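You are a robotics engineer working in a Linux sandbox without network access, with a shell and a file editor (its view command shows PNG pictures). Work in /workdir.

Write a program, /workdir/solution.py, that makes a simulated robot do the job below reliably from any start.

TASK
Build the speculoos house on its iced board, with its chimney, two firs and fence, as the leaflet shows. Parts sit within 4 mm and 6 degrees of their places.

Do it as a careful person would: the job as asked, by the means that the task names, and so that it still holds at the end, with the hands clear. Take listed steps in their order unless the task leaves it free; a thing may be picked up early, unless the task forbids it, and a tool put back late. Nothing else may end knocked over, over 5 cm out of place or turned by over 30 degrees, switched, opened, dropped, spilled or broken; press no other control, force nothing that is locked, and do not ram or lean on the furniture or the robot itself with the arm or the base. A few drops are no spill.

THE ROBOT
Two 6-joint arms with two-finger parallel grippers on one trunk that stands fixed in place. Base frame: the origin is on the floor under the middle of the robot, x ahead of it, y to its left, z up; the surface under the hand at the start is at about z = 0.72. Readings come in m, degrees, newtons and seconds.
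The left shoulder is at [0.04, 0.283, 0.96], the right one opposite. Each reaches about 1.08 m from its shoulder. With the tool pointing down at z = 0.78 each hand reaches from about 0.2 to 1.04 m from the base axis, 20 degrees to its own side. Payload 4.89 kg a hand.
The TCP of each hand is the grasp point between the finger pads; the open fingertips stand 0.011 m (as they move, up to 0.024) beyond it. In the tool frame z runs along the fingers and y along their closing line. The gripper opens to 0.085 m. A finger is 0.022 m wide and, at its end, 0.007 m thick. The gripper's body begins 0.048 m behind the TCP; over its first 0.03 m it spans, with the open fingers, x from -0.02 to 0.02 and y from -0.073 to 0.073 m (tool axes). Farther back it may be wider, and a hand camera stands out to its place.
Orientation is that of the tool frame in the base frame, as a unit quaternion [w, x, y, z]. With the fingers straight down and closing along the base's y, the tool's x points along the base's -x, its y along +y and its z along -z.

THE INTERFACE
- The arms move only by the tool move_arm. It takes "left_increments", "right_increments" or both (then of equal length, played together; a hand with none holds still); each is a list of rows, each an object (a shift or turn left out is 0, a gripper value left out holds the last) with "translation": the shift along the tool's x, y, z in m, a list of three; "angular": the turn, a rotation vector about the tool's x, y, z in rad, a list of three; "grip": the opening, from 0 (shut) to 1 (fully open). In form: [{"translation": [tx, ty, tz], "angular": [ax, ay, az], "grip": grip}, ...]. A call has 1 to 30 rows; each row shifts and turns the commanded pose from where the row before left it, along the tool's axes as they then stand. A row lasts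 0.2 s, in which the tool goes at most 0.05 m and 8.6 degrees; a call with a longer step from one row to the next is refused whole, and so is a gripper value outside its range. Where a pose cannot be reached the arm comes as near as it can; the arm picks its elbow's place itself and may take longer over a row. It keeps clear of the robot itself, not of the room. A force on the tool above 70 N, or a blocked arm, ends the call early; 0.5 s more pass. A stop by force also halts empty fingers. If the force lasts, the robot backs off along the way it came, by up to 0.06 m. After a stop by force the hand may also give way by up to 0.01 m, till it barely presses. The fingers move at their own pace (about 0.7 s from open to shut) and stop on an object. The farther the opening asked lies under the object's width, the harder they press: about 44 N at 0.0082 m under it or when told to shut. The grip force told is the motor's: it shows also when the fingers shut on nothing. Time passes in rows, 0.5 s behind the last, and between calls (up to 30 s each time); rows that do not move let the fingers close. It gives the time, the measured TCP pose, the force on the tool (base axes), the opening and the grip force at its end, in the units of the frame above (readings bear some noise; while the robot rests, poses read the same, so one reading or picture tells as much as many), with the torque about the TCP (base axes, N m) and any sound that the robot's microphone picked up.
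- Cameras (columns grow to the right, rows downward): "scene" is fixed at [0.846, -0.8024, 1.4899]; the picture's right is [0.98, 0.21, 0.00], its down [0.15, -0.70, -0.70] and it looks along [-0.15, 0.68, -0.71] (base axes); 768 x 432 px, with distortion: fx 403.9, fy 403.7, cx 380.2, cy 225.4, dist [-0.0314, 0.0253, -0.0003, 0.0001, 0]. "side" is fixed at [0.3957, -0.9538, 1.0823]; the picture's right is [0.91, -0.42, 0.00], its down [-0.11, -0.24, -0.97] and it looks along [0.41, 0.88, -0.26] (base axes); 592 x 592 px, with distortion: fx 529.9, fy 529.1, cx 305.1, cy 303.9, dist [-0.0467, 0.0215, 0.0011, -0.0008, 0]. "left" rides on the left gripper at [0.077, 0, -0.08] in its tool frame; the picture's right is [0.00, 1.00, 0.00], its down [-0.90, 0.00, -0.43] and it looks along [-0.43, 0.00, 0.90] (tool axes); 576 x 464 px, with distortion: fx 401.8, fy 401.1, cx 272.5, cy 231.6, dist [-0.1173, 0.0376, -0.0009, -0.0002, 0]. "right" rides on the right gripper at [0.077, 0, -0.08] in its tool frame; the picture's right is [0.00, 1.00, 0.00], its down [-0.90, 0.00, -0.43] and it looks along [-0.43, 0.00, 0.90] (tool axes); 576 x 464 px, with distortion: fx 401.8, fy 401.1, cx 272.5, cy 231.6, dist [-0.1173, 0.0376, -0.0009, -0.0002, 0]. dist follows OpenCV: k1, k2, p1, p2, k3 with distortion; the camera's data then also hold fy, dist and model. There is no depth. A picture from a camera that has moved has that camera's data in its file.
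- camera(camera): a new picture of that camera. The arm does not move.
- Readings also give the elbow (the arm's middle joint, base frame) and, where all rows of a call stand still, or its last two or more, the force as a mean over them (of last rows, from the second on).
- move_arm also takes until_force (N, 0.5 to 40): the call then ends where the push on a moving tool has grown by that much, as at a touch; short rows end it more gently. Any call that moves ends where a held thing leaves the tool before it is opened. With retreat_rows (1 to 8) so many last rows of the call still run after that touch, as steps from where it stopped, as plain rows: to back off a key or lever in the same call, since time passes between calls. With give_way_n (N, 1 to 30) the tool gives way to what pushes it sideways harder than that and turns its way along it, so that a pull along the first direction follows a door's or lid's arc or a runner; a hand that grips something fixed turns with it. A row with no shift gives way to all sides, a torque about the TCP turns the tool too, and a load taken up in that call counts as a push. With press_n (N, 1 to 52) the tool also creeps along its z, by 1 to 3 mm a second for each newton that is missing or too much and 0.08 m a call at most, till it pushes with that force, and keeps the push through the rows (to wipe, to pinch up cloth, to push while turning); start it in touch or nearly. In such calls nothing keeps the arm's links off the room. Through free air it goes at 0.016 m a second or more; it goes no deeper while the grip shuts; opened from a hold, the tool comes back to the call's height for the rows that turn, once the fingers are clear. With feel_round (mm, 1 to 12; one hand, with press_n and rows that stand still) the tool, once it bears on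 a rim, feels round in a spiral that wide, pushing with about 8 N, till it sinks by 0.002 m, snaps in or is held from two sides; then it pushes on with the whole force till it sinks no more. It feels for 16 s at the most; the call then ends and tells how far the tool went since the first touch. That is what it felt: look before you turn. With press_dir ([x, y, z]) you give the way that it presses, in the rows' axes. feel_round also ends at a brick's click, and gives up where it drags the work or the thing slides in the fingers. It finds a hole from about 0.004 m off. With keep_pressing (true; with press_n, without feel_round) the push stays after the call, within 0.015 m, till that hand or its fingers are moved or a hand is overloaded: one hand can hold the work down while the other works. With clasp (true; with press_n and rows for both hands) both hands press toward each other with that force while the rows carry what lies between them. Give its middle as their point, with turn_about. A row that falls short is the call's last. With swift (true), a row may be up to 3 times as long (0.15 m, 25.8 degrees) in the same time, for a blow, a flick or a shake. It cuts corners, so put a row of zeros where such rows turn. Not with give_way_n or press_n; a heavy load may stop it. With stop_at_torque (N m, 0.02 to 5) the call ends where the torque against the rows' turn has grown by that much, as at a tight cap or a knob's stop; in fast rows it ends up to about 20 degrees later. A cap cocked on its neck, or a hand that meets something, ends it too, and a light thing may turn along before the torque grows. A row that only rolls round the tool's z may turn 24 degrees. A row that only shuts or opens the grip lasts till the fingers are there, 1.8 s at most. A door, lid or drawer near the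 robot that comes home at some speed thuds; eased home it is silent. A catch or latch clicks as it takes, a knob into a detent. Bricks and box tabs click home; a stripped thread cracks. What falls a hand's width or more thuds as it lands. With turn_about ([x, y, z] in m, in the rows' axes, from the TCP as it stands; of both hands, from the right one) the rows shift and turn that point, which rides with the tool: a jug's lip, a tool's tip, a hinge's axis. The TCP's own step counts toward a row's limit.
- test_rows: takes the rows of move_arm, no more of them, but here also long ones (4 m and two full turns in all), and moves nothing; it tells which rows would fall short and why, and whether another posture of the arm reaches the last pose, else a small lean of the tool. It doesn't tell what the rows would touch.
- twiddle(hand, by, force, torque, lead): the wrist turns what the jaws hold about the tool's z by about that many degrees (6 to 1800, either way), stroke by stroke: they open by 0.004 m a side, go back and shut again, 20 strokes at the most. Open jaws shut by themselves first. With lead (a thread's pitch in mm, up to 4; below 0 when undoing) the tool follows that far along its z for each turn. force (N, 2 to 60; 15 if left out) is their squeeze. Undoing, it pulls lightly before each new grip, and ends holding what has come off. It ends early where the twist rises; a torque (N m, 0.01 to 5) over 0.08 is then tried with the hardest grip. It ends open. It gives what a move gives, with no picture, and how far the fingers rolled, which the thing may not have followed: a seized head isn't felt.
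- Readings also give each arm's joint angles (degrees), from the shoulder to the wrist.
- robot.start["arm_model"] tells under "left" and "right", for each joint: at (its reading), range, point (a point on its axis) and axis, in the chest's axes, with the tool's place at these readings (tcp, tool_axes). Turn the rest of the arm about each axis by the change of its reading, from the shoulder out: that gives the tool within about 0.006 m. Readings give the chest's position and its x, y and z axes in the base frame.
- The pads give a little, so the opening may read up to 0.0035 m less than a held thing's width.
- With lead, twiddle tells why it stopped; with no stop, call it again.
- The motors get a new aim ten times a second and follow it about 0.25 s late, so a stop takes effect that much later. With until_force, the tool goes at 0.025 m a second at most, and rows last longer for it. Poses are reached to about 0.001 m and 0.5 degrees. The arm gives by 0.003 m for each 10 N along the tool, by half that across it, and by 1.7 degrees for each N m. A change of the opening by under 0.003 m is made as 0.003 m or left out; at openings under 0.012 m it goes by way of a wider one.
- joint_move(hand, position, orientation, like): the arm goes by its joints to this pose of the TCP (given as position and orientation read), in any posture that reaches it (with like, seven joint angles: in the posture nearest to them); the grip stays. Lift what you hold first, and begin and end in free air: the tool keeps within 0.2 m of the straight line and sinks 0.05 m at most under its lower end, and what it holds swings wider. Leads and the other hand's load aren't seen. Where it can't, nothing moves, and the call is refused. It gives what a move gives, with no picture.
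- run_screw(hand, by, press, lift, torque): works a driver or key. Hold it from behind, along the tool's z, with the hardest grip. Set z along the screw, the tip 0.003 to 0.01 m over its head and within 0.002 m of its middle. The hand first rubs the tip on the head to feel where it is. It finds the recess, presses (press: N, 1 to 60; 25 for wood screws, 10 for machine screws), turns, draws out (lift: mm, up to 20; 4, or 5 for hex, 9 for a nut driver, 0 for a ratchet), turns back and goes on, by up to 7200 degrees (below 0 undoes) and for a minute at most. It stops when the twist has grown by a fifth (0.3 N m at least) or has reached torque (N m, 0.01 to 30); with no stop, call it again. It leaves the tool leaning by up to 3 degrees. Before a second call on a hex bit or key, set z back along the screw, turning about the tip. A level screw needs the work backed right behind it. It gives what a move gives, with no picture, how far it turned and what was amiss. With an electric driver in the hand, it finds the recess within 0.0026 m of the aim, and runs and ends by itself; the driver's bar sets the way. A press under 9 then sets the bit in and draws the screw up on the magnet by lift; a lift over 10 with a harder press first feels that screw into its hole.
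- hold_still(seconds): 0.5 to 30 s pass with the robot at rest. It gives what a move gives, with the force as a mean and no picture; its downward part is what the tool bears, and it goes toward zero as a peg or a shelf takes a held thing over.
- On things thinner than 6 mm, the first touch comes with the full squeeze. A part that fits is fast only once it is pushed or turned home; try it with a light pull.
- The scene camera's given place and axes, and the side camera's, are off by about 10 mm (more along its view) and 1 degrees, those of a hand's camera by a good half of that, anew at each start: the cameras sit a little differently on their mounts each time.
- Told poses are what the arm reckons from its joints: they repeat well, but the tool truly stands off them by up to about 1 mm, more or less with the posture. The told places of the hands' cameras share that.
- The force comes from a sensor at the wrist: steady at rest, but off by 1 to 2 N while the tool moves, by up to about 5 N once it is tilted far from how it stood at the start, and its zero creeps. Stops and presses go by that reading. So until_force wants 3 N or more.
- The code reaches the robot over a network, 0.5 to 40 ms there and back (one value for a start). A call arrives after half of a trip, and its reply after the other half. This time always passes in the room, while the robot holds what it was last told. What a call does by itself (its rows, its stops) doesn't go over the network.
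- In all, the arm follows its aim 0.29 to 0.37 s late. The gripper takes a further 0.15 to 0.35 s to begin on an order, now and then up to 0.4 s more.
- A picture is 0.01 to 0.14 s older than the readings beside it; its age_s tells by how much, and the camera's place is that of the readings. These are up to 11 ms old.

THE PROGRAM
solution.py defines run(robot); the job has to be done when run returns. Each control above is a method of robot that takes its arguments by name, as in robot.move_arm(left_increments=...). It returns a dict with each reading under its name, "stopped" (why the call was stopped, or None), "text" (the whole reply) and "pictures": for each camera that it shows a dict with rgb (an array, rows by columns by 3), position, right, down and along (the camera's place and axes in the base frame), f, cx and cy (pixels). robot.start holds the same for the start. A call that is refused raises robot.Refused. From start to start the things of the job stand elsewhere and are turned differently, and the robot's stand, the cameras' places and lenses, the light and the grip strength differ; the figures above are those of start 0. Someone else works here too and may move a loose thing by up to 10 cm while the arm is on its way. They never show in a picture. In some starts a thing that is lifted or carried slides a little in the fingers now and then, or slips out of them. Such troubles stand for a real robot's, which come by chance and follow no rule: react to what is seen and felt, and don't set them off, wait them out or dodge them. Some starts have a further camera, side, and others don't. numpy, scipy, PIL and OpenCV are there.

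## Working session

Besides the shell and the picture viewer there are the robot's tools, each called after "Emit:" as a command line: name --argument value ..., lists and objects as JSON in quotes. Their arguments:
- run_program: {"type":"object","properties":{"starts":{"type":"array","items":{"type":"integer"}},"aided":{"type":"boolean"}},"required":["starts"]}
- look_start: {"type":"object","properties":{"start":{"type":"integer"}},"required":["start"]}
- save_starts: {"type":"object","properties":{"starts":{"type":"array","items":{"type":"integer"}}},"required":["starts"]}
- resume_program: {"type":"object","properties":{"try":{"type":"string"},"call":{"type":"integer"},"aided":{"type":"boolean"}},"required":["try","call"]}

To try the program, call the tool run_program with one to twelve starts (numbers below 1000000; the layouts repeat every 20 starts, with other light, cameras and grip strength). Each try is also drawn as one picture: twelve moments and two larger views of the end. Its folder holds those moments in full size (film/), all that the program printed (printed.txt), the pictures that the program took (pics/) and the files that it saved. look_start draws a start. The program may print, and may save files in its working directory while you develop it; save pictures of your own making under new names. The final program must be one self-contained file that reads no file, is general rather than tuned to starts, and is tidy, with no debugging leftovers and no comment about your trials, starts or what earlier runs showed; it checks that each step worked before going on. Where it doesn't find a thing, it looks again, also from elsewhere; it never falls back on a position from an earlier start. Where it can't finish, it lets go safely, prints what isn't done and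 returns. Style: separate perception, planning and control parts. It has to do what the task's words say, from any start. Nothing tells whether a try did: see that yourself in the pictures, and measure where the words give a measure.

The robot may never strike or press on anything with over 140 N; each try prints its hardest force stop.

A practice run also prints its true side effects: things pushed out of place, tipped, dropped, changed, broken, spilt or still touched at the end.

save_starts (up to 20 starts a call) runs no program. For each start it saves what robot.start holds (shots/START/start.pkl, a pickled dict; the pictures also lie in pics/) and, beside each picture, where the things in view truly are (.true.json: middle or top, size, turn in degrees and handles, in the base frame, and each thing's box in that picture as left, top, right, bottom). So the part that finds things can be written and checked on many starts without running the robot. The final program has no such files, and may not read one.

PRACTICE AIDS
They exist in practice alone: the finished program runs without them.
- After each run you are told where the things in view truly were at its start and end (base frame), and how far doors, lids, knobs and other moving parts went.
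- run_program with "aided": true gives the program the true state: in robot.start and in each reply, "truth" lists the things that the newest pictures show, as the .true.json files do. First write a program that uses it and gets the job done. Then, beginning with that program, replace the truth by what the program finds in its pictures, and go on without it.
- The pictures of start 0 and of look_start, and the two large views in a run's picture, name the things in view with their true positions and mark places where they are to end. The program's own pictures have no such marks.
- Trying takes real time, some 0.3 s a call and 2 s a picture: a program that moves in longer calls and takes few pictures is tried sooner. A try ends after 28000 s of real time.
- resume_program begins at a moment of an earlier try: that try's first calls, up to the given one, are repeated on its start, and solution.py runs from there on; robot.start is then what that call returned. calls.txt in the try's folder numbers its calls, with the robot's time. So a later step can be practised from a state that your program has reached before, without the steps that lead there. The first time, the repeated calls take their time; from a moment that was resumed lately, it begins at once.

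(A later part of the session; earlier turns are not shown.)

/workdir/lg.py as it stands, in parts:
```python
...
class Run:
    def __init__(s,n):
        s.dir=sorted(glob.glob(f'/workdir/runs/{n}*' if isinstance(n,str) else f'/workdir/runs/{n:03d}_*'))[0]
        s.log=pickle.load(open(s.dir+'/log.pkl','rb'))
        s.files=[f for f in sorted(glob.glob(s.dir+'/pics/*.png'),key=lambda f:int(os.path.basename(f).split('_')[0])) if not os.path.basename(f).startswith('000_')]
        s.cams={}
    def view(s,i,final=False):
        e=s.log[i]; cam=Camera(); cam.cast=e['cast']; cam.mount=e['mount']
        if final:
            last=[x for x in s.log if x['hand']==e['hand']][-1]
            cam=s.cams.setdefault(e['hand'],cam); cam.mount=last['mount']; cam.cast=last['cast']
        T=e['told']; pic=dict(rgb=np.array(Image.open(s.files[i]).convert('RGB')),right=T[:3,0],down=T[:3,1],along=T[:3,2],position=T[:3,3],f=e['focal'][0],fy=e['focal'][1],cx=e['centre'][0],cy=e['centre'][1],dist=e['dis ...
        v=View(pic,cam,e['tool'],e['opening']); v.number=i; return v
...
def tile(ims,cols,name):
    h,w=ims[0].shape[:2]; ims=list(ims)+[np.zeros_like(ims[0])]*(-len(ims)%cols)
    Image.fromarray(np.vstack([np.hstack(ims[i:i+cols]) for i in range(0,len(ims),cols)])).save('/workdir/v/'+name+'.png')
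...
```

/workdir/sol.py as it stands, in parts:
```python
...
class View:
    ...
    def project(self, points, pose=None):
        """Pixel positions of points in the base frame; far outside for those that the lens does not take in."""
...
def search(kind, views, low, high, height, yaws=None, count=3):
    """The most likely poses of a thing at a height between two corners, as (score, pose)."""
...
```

```bash
cd /workdir
python3 - <<'E'
import glob,re,collections
for d in sorted(glob.glob('runs/01[4567]_*')):
    kind=None; out=[]; cur=[]
    for l in list(open(d+'/trace.txt'))+['TAKE x left']:
        m=re.search(r'TAKE (.*?) (left|right)',l)
        if m:
            if cur and (len(cur)>1 or (kind in('side wall','pointed fir') and cur[0]>8)): out.append((kind,cur))
            kind=m[1]; cur=[]
        m=re.search(r'felt off \[(.*?)\]',l)
        if m: cur.append(float(m[1].split()[2]))
    if out: print(d[5:],out[:4])
E
python3 - <<'E'
import sys; sys.path.insert(0,'/workdir')
from lg import *
r=Run('017_start171'); ims=[]
for i in (55,56,57,61,62,63):
    v=r.view(i); c=v.project(np.array([[.603,-.326,.731]]))[0]; im=np.clip(v.rgb,0,255).astype(np.uint8); x,y=np.clip(c,(70,70),(506,394)).astype(int)
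    im=cv2.resize(im[y-70:y+70,x-70:x+70],None,fx=2.5,fy=2.5,interpolation=cv2.INTER_CUBIC); cv2.putText(im,str(i),(5,20),0,.7,(255,0,255),2); ims.append(im)
tile(ims,3,'a')
E
```

```text
014_start104 [('side wall', [38.7, 39.0, 3.2])]
014_start105 [('side wall', [39.2, 3.3]), ('pointed fir', [12.5]), ('pointed fir', [26.6, 26.0, 26.6, 26.8, 26.3])]
014_start107 [('side wall', [39.5, 3.6])]
014_start111 [('side wall', [17.1, 17.7, 16.7]), ('pointed fir', [12.7])]
014_start112 [('pointed fir', [37.7, 36.0, 31.5, 31.0, 30.9])]
014_start113 [('side wall', [26.2, 25.9, 25.9, 26.2, 26.0]), ('side wall', [25.9, 27.2, 4.1]), ('side wall', [39.9, 5.0])]
014_start116 [('fence', [27.6, 26.8, 28.3, 27.6, 27.9])]
014_start118 [('side wall', [42.2, 42.4, 42.4, 41.8, 42.2]), ('side wall', [8.6])]
015_start122 [('side wall', [40.6, 4.5])]
015_start123 [('side wall', [14.8])]
015_start136 [('side wall', [56.9, 2.5])]
015_start137 [('side wall', [39.2, 3.2])]
016_start142 [('side wall', [37.7, 4.7])]
016_start146 [('side wall', [40.2, 36.6, 2.6])]
016_start149 [('side wall', [36.3, 0.3])]
016_start151 [('side wall', [39.7, 5.8])]
016_start157 [('side wall', [31.9, 0.8])]
017_start160 [('pointed fir', [12.8])]
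017_start161 [('side wall', [39.0, 39.5, 38.8, 39.1, 39.2])]
017_start165 [('pointed fir', [29.0, 3.3])]
017_start174 [('side wall', [36.8, 3.6])]
017_start177 [('side wall', [37.7, 33.9, 3.4]), ('side wall', [37.8, 1.9])]
```

View /workdir/v/a.png

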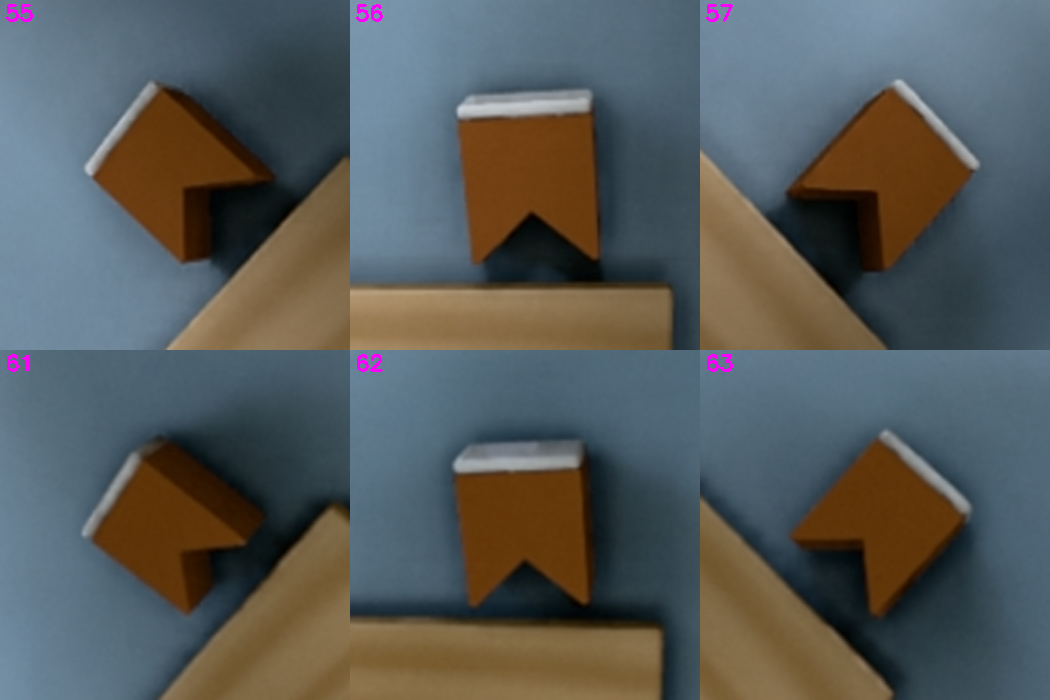

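```bash
cd /workdir && wc -l src/* && cat lg.py t16.py
```

```text
    18 src/00_head.py
   240 src/10_geometry.py
   153 src/20_kit.py
   115 src/30_views.py
   146 src/35_fit.py
   163 src/40_search.py
   277 src/45_scene.py
    71 src/50_arm.py
   377 src/60_plan.py
   128 src/70_control.py
   358 src/80_job.py
  2046 total
from dbg import *
import os
class Run:
    def __init__(s,n):
        s.dir=sorted(glob.glob(f'/workdir/runs/{n}*' if isinstance(n,str) else f'/workdir/runs/{n:03d}_*'))[0]
        s.log=pickle.load(open(s.dir+'/log.pkl','rb'))
        s.files=[f for f in sorted(glob.glob(s.dir+'/pics/*.png'),key=lambda f:int(os.path.basename(f).split('_')[0])) if not os.path.basename(f).startswith('000_')]
        s.cams={}
    def view(s,i,final=False):
        e=s.log[i]; cam=Camera(); cam.cast=e['cast']; cam.mount=e['mount']
        if final:
            last=[x for x in s.log if x['hand']==e['hand']][-1]
            cam=s.cams.setdefault(e['hand'],cam); cam.mount=last['mount']; cam.cast=last['cast']
        T=e['told']; pic=dict(rgb=np.array(Image.open(s.files[i]).convert('RGB')),right=T[:3,0],down=T[:3,1],along=T[:3,2],position=T[:3,3],f=e['focal'][0],fy=e['focal'][1],cx=e['centre'][0],cy=e['centre'][1],dist=e['dist'])
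        v=View(pic,cam,e['tool'],e['opening']); v.number=i; return v
    def things(s,i):
        W=[]
        for k,p,seat in s.log[i]['things']:
            t=Thing(k,p); t.seat=seat; W.append(t)
        return W
    def held(s,i):
        h=s.log[i]['held']; return h and Thing(h[0],s.log[i]['tool']@h[1])
    def truth(s,i): return [Thing(NAMES[t['name']],tpose(t)) for t in s.log[i]['truth'] or [] if t['name'] in NAMES]
def tile(ims,cols,name):
    h,w=ims[0].shape[:2]; ims=list(ims)+[np.zeros_like(ims[0])]*(-len(ims)%cols)
    Image.fromarray(np.vstack([np.hstack(ims[i:i+cols]) for i in range(0,len(ims),cols)])).save('/workdir/v/'+name+'.png')
if __name__=='__main__':
    import sys
    r=Run(sys.argv[1]); ids=[int(a) for a in sys.argv[2:]]
    ims=[]
    for i in ids:
        im=np.clip(r.view(i).rgb,0,255).astype(np.uint8).copy(); cv2.putText(im,str(i),(5,20),0,.7,(255,0,255),2); ims.append(im)
    tile(ims,min(3,len(ims)),'a')
# measure_held against truth
from lg import *
import sys,time
np.set_printoptions(suppress=True,linewidth=200,precision=1)
def scene_at(r,i):
    sc=Scene(); sc.things=r.things(i); sc.board=sc.loose('board')[0]; return sc
if __name__=='__main__':
  for s in sys.argv[1:]:
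    r=Run('013_start'+s); prev=None; n=0; bad=0; weak=0
    for i,e in enumerate(r.log):
        if not e['held']: prev=None; continue
        kind,hold=e['held']; sc=scene_at(r,i)
        if prev is None:
            H0=hold; idx=min((k for k,t in enumerate(sc.things) if t.kind==kind),key=lambda k:apart(sc.things[k].pose,e['tool']@hold)[0])
        part=sc.things[idx]; part.pose=e['tool']@H0
        ts=[t for t in e['truth'] or [] if NAMES.get(t['name'])==kind]
        if not ts: continue
        t=min(ts,key=lambda t:np.linalg.norm(part.centre-t['centre'])); d=(np.array(t['centre'])-part.centre)*1e3
        if prev is None: d0=d; t0=t['tilt']-tilt(part.pose)
        prev=1
        v=r.view(i); res=sc.measure_held(part,v); m=(apply(res.pose,part.shape.middle)-part.centre)*1e3
        n+=1; true=d-d0; weak+=not res.is_convincing
        if abs(true[2])>2 or np.abs(m).max()>1.2 or not res.is_convincing:
            print(s,i,kind,'true',true,'tilt %.0f'%(t['tilt']-tilt(part.pose)-t0),'meas',m,'rot %.1f'%apart(res.pose,part.pose)[1],res.count,res.expected,flush=True)
    print(s,'held pictures',n,'weak',weak)
```

```bash
cd /workdir && cat src/40_search.py src/45_scene.py
```

```text
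def silhouette(outline, height, colours, inset, around=None):
    """Template groups for a flat outline (mm) at a height: its colours just within it, and not just outside it."""
    outline = counter_clockwise(outline)
    girth = np.linalg.norm(outline - np.roll(outline, 1, axis=0), axis=1).sum()
    rim, outward = along_outline(outline, girth / 40)
    return [(rim - outward * inset * MM, height, colours, 1.0),
            (rim + outward * inset * MM, height, around or colours, -1.0)]


@lru_cache(maxsize=None)
def template(kind):
    """How a thing looks from above: groups of (points, height in mm, colours, weight; below 0 to bar the colours)."""
    shape = SHAPES[kind]
    footprint = oblong(*(shape.low[0] / MM, shape.high[0] / MM, shape.low[1] / MM, shape.high[1] / MM))
    if kind == "board":
        sweets = [(np.array([(x, y)]) * MM, 0, (colour,), 0.12) for x, y, colour in SWEETS]
        return silhouette(footprint, 0, ("white",), 7) + sweets
    if kind in RACK_SLOTS:
        tops = [(np.array([(x - 6, y), (x + 6, y)]) * MM, SHAPES[part].high[2] / MM - 12, ("biscuit", "green"), 0.15)
                for part, x, y, _ in RACK_SLOTS[kind]]
        return silhouette(footprint, 0, ("wood", "biscuit"), 7, ("wood",)) + tops
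    if kind == "roof":
        knob = silhouette(oblong(KNOB_X - 13, KNOB_X + 13, -12, 12), KNOB_TOP, ("pink",), 5)
        return silhouette(footprint, PLATE, ("biscuit",), 5) + [(points[::3], *rest) for points, *rest in knob]
    if kind == "chimney":
        return silhouette(footprint, 44, ("white",), 4) + [(np.zeros((1, 2)), 20, ("biscuit", "white"), 0.3)]

    def leaflet_row(up, across, weight):
        points = apply(LEAFLET_FACE, np.array([(x, 0, up) for x in across]) * MM)
        return points[:, :2], points[0, 2] / MM, ("white",), weight
    groups = [leaflet_row(-10, range(-200, 201, 25), -1.0)]
    for up in (10, 60, 110):
        groups += [leaflet_row(up, range(-200, 201, 25), 0.5), leaflet_row(up, (-222, 222), -0.3)]
    return groups


class Map:
    """A grid over a stretch of the table, on which the views are read at any height."""

    def __init__(self, views, low, high, cell):
        self.views, self.low, self.cell = views, np.array(low), cell
        self.grid = np.stack(np.meshgrid(*(np.arange(a, b, cell) for a, b in zip(low, high))), axis=-1)

    def evidence(self, height, colours):
        """From 1, where all views show one of the colours at that height, to -1, where none does; 0 where unseen."""
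        points = np.dstack([self.grid, np.full(self.grid.shape[:2], height)])
        total, seen = np.zeros((2,) + self.grid.shape[:2], np.float32)
        for view in self.views:
            pixels = view.project(points)
            free = pick_pixels(view.free, pixels)
            total += free * (2.0 * np.isin(pick_pixels(view.labels, pixels), [COLOURS.index(c) for c in colours]) - 1)
            seen += free
        return total / np.maximum(seen, 1)


def search(kind, views, low, high, height, yaws=None, count=3):
    """The most likely poses of a thing at a height between two corners, as (score, pose)."""
    groups = template(kind)
    radius = max(np.linalg.norm(points, axis=1).max() for points, *_ in groups)
    cell = float(np.clip(radius / 25, 2 * MM, 5 * MM))
    margin = int(radius / cell) + 2
    area = Map(views, np.array(low) - margin * cell, np.array(high) + margin * cell, cell)
    layers = [area.evidence(height + z * MM, colours) * (weight / len(points)) for points, z, colours, weight in groups]
    rows, columns = np.array(area.grid.shape[:2]) - 2 * margin
    best, best_yaw = np.full((2, rows, columns), -np.inf, np.float32)
    for yaw in np.arange(0, 360, np.clip(np.degrees(2 * cell / radius), 4, 10)) if yaws is None else yaws:
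        score = np.zeros((rows, columns), np.float32)
        for layer, (points, *_) in zip(layers, groups):
            for x, y in np.round(points @ turn("z", yaw)[:2, :2].T / cell).astype(int) + margin:
                score += layer[y:y + rows, x:x + columns]
        best_yaw[score > best] = yaw
        best = np.maximum(best, score)
    found = []
    for _ in range(count):
        y, x = np.unravel_index(np.argmax(best), best.shape)
        pose = shift((*area.grid[y + margin, x + margin], height)) @ turn("z", best_yaw[y, x])
        found.append((best[y, x] / sum(abs(weight) for *_, weight in groups), pose))
        cv2.circle(best, (int(x), int(y)), int(0.6 * radius / cell), -9.0, -1)
    return found


def covered(view, things, margin):
    """A mask of the pixels that the things cover, grown by a margin."""
    mask = np.zeros(view.labels.shape, np.uint8)
    for thing in things:
        own = np.zeros_like(mask)
        for prism in thing.shape.prisms:
            ends = np.array([lifted(prism.outline, side * prism.half) for side in (-1, 1)])
            front, back = np.clip(view.project(apply(thing.pose @ prism.place, ends)), -3000, 3000).astype(np.int32)
            sides = np.stack([front, np.roll(front, 1, axis=0), np.roll(back, 1, axis=0), back], axis=1)
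            for face in [front, back, *sides]:
                cv2.fillPoly(own, [face], 1)
        reach = int(min(margin * view.focal[0] / np.linalg.norm(view.pose[:3, 3] - thing.centre), 12))
        mask |= cv2.dilate(own, np.ones((2 * reach + 1, 2 * reach + 1), np.uint8))
    return mask > 0


def unexplained(view, kind, others):
    """For each pixel: 1 if it looks like a kind of part and no other thing accounts for it, below 0 if it does not."""
    brown = np.isin(view.labels, [COLOURS.index(c) for c in ("biscuit", "green")]).astype(np.uint8)
    brown = cv2.morphologyEx(cv2.morphologyEx(brown, cv2.MORPH_CLOSE, np.ones((5, 5))), cv2.MORPH_OPEN, np.ones((3, 3)))
    extra = view.labels == COLOURS.index({"roof": "pink", "chimney": "white"}.get(kind, "yellow"))
    size = 2 * int(14 * MM * view.focal[0] / (view.pose[2, 3] - NOMINAL_TABLE)) + 1
    enclosed = cv2.morphologyEx(brown, cv2.MORPH_CLOSE, np.ones((2 * size, 2 * size))) > 0
    worth = np.where(brown > 0, 1.0, np.where(extra & (enclosed | (kind in BLOCKS)), 0.0, -1.0))
    taken = covered(view, [t for t in others if t.kind in PARTS + ["leaflet", "cloth"]], 2 * MM)
    return (np.where(taken, np.minimum(worth, 0.15), worth) * view.free).astype(np.float32)


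def search_any_way_up(kind, views, others, middle, reach, table, count=6):
    """The poses in which a part best covers the biscuit that is not accounted for, within reach of a point.

    Random poses around the likeliest points are bettered by random steps that grow ever smaller.
    """
    shape, random = SHAPES[kind], np.random.default_rng(0)
    faces = [prism.faces(shape.radius / 7) for prism in shape.prisms]
    points, normals = (np.concatenate(column) for column in zip(*faces))
    points, corners = points - shape.middle, shape.corners - shape.middle
    maps = [unexplained(view, kind, others) for view in views]

    def blurred(blur):
        return [cv2.GaussianBlur(image, (0, 0), blur * view.focal[0] / (view.pose[2, 3] - table))
                for view, image in zip(views, maps)]

    def worth(images, turns, centres):
        matrices = Rotation.from_quat(turns).as_matrix()
        placed, total = points @ matrices.transpose(0, 2, 1) + centres[:, None], 0
        for view, image in zip(views, images):
            facing = np.einsum("nji,nj->ni", matrices, unit(view.pose[:3, 3] - centres)) @ normals.T
            total += np.sum(pick_pixels(image, view.project(placed), cv2.INTER_LINEAR) * np.maximum(facing, 0), axis=1)
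        sunk = table - centres[:, 2] - (matrices[:, 2] @ corners.T).min(1)
        return total / len(points) - 20 * np.maximum(sunk, 0)

    ranges = [np.arange(c - reach, c + reach, 6 * MM) for c in middle[:2]] + [table + np.arange(4, 160, 6) * MM]
    cells = np.stack(np.meshgrid(*ranges), axis=-1).reshape(len(ranges[1]), -1, 3)
    likely = np.mean([pick_pixels(image, view.project(cells)) for view, image in zip(views, blurred(4 * MM))], axis=0)
    chances = np.maximum(likely.ravel() - 0.5 * max(likely.max(), 0.2), 0)
    if not chances.any():
        return []
    centres = cells.reshape(-1, 3)[random.choice(len(chances), 3000, p=chances / chances.sum())]
    resting = np.c_[random.choice([0, 90, 90], 1500), random.uniform(0, 360, 1500)]
    turns = np.r_[Rotation.from_euler("xz", resting, degrees=True).as_quat(), unit(random.normal(size=(1500, 4)))]
    for stride, kept, trials in ((8, 240, 12), (6, 120, 24), (4, 60, 40), (2.5, 40, 40), (1.5, 30, 40)):
        images = blurred(stride * MM / 2)
        scores = worth(images, turns, centres)
        best = np.argsort(-scores)[:kept]
        turns, centres, scores = turns[best], centres[best], scores[best]
        for _ in range(3):
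            steps = random.normal(size=(kept * trials, 6)) * random.uniform(0.2, 1, (kept * trials, 1)) * stride * MM
            turned = Rotation.from_rotvec(steps[:, 3:] * 2 / shape.radius) * Rotation.from_quat(turns.repeat(trials, 0))
            turned, moved = turned.as_quat(), centres.repeat(trials, 0) + steps[:, :3]
            tried = worth(images, turned, moved)
            pick = np.argmax(tried.reshape(kept, trials), axis=1) + trials * np.arange(kept)
            better = tried[pick] > scores
            turns[better], centres[better], scores[better] = (new[pick][better] for new in (turned, moved, tried))
    found = []
    for index in np.argsort(-scores):
        pose = frame(Rotation.from_quat(turns[index]).as_matrix(), centres[index]) @ shift(-shape.middle)
        if all(min(apart(pose, same)[1] for same in seatings(kind, other)) > 12 for other in found):
            found.append(pose)
    return found[:count]


# How far a thing may be from where it is believed to be, along and about its axes (mm, degrees).
UPRIGHT = (8, 8, 0.7, 0.03, 0.02, 3)
ANY_WAY = (10, 10, 6, 8, 8, 10)
NEARBY = (1, 1, 1, 1, 1, 1)
SEATED = (0.3, 0.3, 0.3, 0.2, 0.02, 0.3)
HELD = (0.1, 0.5, 0.05, 0.05, 0.02, 0.15)

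SEATED_WITHIN = (3 * MM, 4.0)
WORK_AREA = np.array([(0.33, -0.68), (1.1, 0.6)])
CLOTH_HEIGHTS = {"yellow": 125, "red": 65}


class Scene:
    """What is known of the table and the things on it."""

    def __init__(self):
        self.things, self.table, self.board, self.bare_spots = [], NOMINAL_TABLE, None, []
        self.idle_hand = None

    def loose(self, kind):
        return [thing for thing in self.things if thing.kind == kind and thing.seat is None]

    def seated(self):
        return [thing for thing in self.things if thing.seat is not None]

    def besides(self, *left_out):
        """Everything that can be in the way, but for some things."""
        return [thing for thing in self.things + [self.idle_hand] if thing and thing not in left_out]

    def open_seats(self, kind):
        taken = [t.seat[:3, 3] for t in self.seated() if t.kind == kind]
        return [seat for seat in SEATS[kind] if not any(np.allclose(seat[:3, 3], place) for place in taken)]

    def is_built_over(self, part):
        return part.seat is not None and any(
            t.kind in BUILT_OVER_BY.get(part.kind, ()) and np.linalg.norm(t.centre - part.centre) < 0.12
            for t in self.seated())

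    def vacant_slots(self, part):
        """The poses in which a part could stand in its rack."""
        slots = [rack.pose @ mm(x, y) for rack in self.things for kind, x, y, _ in RACK_SLOTS.get(rack.kind, ())
                 if kind == part.kind]
        return [slot for slot in slots
                if all(apart(t.pose, slot)[0] > 0.02 for t in self.besides(part) if t.kind in PARTS)]

    def riders(self, base):
        """The parts that stand on the board or on a rack."""
        return [t for t in self.things if t.kind in PARTS and self.base_under(t.pose[:3, 3]) is base
                and (t.seat is not None or abs(t.pose[2, 3] - base.pose[2, 3]) < 5 * MM)]

    def base_under(self, point):
        """The board or the rack that lies under a point; or None."""
        return next((t for t in self.things if t.kind in BASES
                     and np.all(np.abs(apply(inverse(t.pose), point)[:2]) < t.shape.high[:2])), None)

    def stood_up(self, pose):
        """A part's pose made upright on what lies under it, in a list that is empty if it is far from that."""
        base = self.base_under(pose[:3, 3])
        level = base.pose[2, 3] if base else self.table
        return [levelled(pose, level)] if tilt(pose) < 8 and abs(level - pose[2, 3]) < 14 * MM else []

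    def nearest_seat(self, kind, pose):
        """The seat that a part at a pose comes nearest to filling, and how far off it is (m, degrees)."""
        middle = shift(SHAPES[kind].middle)
        options = [(seat, *apart(self.board.pose @ seat @ middle, pose @ middle))
                   for place in SEATS[kind] for seat in seatings(kind, place)]
        return min(options, key=lambda option: option[1] + option[2] * MM)

    def clearance(self, bodies, limit, skip=None, spacing=4 * MM):
        """The least distance from bodies, each a shape and a pose, to the table and the things on it."""
        least = limit
        for shape, pose in bodies:
            points, middle = apply(pose, shape.hull_points(spacing)), apply(pose, shape.middle)
            least = min(least, points[:, 2].min() - self.table)
            for thing in self.besides(skip):
                if np.linalg.norm(thing.centre - middle) < shape.radius + thing.shape.radius + limit:
                    least = min(least, thing.shape.distance(apply(inverse(thing.pose), points), limit),
                                shape.distance(apply(inverse(pose) @ thing.pose, thing.shape.corners), limit))
        return least

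    def put(self, thing, pose):
        """Believes a thing to be at a pose, together with what stands on it. A part may lose its seat by that."""
        for rider in self.riders(thing):
            rider.pose = pose @ inverse(thing.pose) @ rider.pose
        thing.pose = pose
        if thing.seat is not None:
            self.check_seat(thing)

    def check_seat(self, part):
        """Counts a part as built in if its pose is that of a seat. Tells whether it is."""
        seat, distance, angle = self.nearest_seat(part.kind, part.pose)
        part.seat = seat if distance < SEATED_WITHIN[0] and angle < SEATED_WITHIN[1] else None
        if part.seat is not None:
            part.pose = self.board.pose @ seat
        return part.seat is not None

    # Measuring

    def best_views(self, thing, views, count=3):
        """The nearest views that show the thing, all from one camera."""
        points = apply(thing.pose, contours(thing.kind).points)
        worth = [v.unhidden(points, []).mean() ** 2 / np.linalg.norm(v.pose[:3, 3] - thing.centre) for v in views]
        ranked = [views[i] for i in np.argsort(worth)[::-1] if worth[i] > 0.3]
        return [view for view in ranked if view.camera is ranked[0].camera][:count]

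    def measure(self, thing, views, slack, others=None):
        """Fits a thing near its believed pose, without changing the belief."""
        others = self.besides(thing) if others is None else others
        return (self.measure_part if thing.kind in PARTS else self.measure_furniture)(thing, views, slack, others)

    def measure_furniture(self, thing, views, slack, others):
        """The board, a rack or the leaflet. Where the house hides the board, both are fitted together."""
        pose = levelled(thing.pose, self.table + TOP_HEIGHTS[thing.kind] * MM)
        result = fit([Thing(thing.kind, pose)], views, others, UPRIGHT, slack)
        if thing is self.board and not (result.is_convincing and result.count > 100) and self.seated():
            whole = [Thing("board", pose)] + [Thing(t.kind, pose @ t.seat) for t in self.seated()]
            return fit(whole, views, [t for t in others if t.seat is None], UPRIGHT, slack)
        return result

    def measure_part(self, thing, views, slack, others):
        """A part is taken to stand upright, or in its seat, unless another pose agrees clearly better."""
        def fits(starts, spread, reach, rise=np.inf):
            results = [(start, fit([Thing(thing.kind, start)], views, others, spread, reach)) for start in starts]
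            return [result for start, result in results if abs(result.pose[2, 3] - start[2, 3]) < rise]
        seat, distance, _ = self.nearest_seat(thing.kind, thing.pose)
        seats = [self.board.pose @ seat] if distance < 15 * MM else []
        askew = [pose for seat in seats for pose in cocked(thing.kind, seat)]
        free = max(fits([thing.pose], ANY_WAY, slack) + fits(askew, ANY_WAY, 3 * MM), key=lambda result: result.count)
        usual = (fits(self.stood_up(free.pose) + self.stood_up(thing.pose), UPRIGHT, slack, 3.2 * MM)
                 + fits(seats, SEATED, 2 * MM, 2.5 * MM))
        best = max(usual, key=lambda result: result.count, default=free)
        return free if free.count > 1.2 * best.count else best

    def is_still_there(self, part, view):
        return fit([part], [view], self.besides(part), NEARBY, 3 * MM).share > 0.33

    def calibrate(self, views):
        """Fits the board and a camera's mount together. The table keeps its height unless that is clearly wrong."""
        def at_level(pose):
            return [Thing("board", levelled(pose, self.table + BOARD_HEIGHT * MM))]
        rough = max((fit(at_level(self.board.pose @ turn("z", angle)), views, [], (10, 10, 5, 0.1, 0.1, 4), 12 * MM,
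                         calibrate=True) for angle in (0, 180)), key=lambda result: result.count)
        if abs(rough.pose[2, 3] - self.table - BOARD_HEIGHT * MM) > 3.5 * MM:
            self.table = rough.pose[2, 3] - BOARD_HEIGHT * MM
        result = fit(at_level(rough.pose), views, [], UPRIGHT, 3 * MM, calibrate=True)
        self.board.pose = result.pose
        return result.share > 0.7 and result.count > 500

    def measure_board(self, views):
        """Updates the board. Gives True if the views show it, False if they should but do not, and else None."""
        result = self.measure(self.board, views, 6 * MM)
        if result.is_convincing:
            self.put(self.board, result.pose)
            return True
        return False if result.expected > 60 and result.share < 0.3 else None

    def measure_held(self, part, view):
        """Fits a part in the fingers of the hand that took the view."""
        return fit([part], [view], self.besides(part), HELD, 2 * MM, view.tool @ mm(z=PAD_DEPTH))

    def review(self, views):
        """Updates the parts that the views show clearly out of place. Gives those that should show but do not."""
        missed = []
        for part in [t for t in self.things if t.kind in PARTS and not self.is_built_over(t)]:
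            believed = fit([part], views, self.besides(part), NEARBY, 2 * MM)
            if believed.expected > 80 and believed.share < 0.7:
                result = self.measure(part, views, 10 * MM)
                if result.share > 0.7 and result.count > max(80, 1.3 * believed.count):
                    self.put(part, result.pose)
                elif max(believed.share, result.share) < 0.3:
                    missed.append(part)
        return missed

    # Searching

    def seek(self, kind, views, area=WORK_AREA, missed=None):
        """Searches an area for a further thing of a kind, right way up, or for one that is missed. Gives it or None."""
        height = TOP_HEIGHTS.get(kind, RACK_HEIGHT / 2)
        yaws = range(-30, 31, 3) if kind == "leaflet" else None
        others = self.besides(missed, *(self.riders(missed) if missed else ()))
        known = [t for t in others if t.kind.split()[-1] == kind.split()[-1]]
        found = [(score, pose) for score, pose in search(kind, views, *area, self.table + height * MM, yaws, 4)
                 if all(apart(t.pose, pose)[0] > 0.5 * t.shape.radius for t in known)]
        for score, pose in found:
            if score < max(0.3, 0.7 * found[0][0]):
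                break
            guesses = [Thing(kind, pose @ turn("z", angle)) for angle in ((0, 180) if kind == "board" else (0,))]
            for count in (3, 1):
                chosen = self.best_views(guesses[0], views, count)
                result = max((self.measure(guess, chosen, 8 * MM, others) for guess in guesses), key=lambda r: r.count)
                if result.is_convincing:
                    return Thing(kind, result.pose)
        return None

    def relocate(self, thing, views, reach):
        """Searches the surroundings of a thing that is no longer where it was. Tells whether it was found."""
        base = self.base_under(thing.pose[:3, 3])
        in_place = base is None or self.measure(base, views, 5 * MM).is_convincing
        found = None if in_place else self.seek(base.kind, views, base.centre[:2] + [(-0.12,) * 2, (0.12,) * 2], base)
        if found:
            self.put(base, found.pose @ turn("z", 180 * (apart(found.pose, base.pose)[1] > 90)))
        if base is thing:
            return in_place or bool(found)
        others, middle = self.besides(thing), shift(thing.shape.middle)

        def is_at_rest(result, below, above):
            return (np.all(np.abs(result.pose[:2, 3] - WORK_AREA.mean(0)) < np.ptp(WORK_AREA, axis=0) / 2 + 0.05)
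                    and -below < self.clearance([(thing.shape, result.pose)], 0.02, thing) < above)

        def worth(result):
            likelihood = (1.4 if is_at_rest(result, 2.5 * MM, 4 * MM) else 1) * (1.2 if tilt(result.pose) < 1 else 1)
            return result.count * result.share * likelihood

        def best_of(poses):
            return max((self.measure(Thing(thing.kind, pose), views, 5 * MM, others) for pose in poses), key=worth)
        first = best_of([thing.pose] + search_any_way_up(thing.kind, views, others, thing.centre, reach, self.table))
        axis = "z" if thing.kind == "roof" else "y"
        best = best_of([first.pose @ middle @ turn(axis, angle) @ inverse(middle) for angle in range(0, 360, 90)])
        is_found = best.is_convincing and is_at_rest(best, 12 * MM, 12 * MM)
        if is_found:
            self.put(thing, best.pose)
        return is_found

    def take_stock(self, views):
        """Adds what the views show of the kit and the leaflet. Gives the kinds that are still missing."""
        behind = np.array([(self.board.centre[0] + 0.09, -0.4), (1.2, 0.4)])
        missing = []
        for kind, count in (("leaflet", 1), ("wall rack", 1), ("roof rack", 1), ("roof", 2), ("chimney", 1)):
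            while len(self.loose(kind)) < count:
                thing = self.seek(kind, views, behind if kind == "leaflet" else WORK_AREA)
                if thing is None:
                    missing.append(kind)
                    break
                self.things.append(thing)
                if kind in RACK_SLOTS:
                    self.fill_rack(thing, views)
        return missing

    def fill_rack(self, rack, views):
        """Adds the parts that stand in a rack, trying it either way round, and the gables in either order."""
        others = self.besides(rack)
        chosen = self.best_views(rack, views)

        def tried(pose, names):
            parts = [Thing(names.get(kind, kind), pose @ mm(x, y)) for kind, x, y, _ in RACK_SLOTS[rack.kind]]
            around = others + [Thing(rack.kind, pose)]
            results = [fit([p], chosen, around + [q for q in parts if q is not p], UPRIGHT, 5 * MM) for p in parts]
            return sum(r.count * r.share for r in results), pose, parts, results
        best = max((tried(rack.pose @ turn("z", angle), {}) for angle in (0, 180)), key=lambda t: t[0])
        if rack.kind == "wall rack":
            swapped = tried(best[1], {"door gable": "window gable", "window gable": "door gable"})
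            best = swapped if swapped[0] > 1.03 * best[0] else best
        _, rack.pose, parts, results = best
        for part, result in zip(parts, results):
            if result.is_convincing:
                part.pose = result.pose
        self.things += parts

    def map_table(self, views):
        """Adds the cloths as obstacles, and notes where the table is bare enough to set a part down."""
        area = Map(views, *(WORK_AREA + [(-0.05, -0.1), (0, 0.15)]), 5 * MM)
        for colour, height in CLOTH_HEIGHTS.items():
            mask = (area.evidence(self.table + height * MM / 2, (colour,)) > 0.1).astype(np.uint8)
            for operation in (cv2.MORPH_CLOSE, cv2.MORPH_OPEN):
                mask = cv2.morphologyEx(mask, operation, np.ones((5, 5), np.uint8))
            for blob in cv2.findContours(mask, cv2.RETR_EXTERNAL, cv2.CHAIN_APPROX_SIMPLE)[0]:
                if cv2.contourArea(blob) * area.cell ** 2 > 0.003:
                    outline = (area.low + cv2.convexHull(blob)[:, 0] * area.cell) / MM
                    prism = Prism(outline, height, None, mm(z=height / 2) @ FACING_UP)
                    self.things.append(Thing("cloth", shift(UP * self.table), Shape([prism])))
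        bare = (area.evidence(self.table, ("table",)) > 0.3).astype(np.uint8)
        bare = cv2.morphologyEx(bare, cv2.MORPH_CLOSE, np.ones((3, 3), np.uint8))
        room = cv2.distanceTransform(np.pad(bare, 1), cv2.DIST_L2, 5)[1:-1, 1:-1] * area.cell
        spots = area.grid[::8, ::8][room[::8, ::8] > 0.08]
        self.bare_spots = sorted(spots, key=lambda spot: np.linalg.norm(spot - (0.48, 0)))
```

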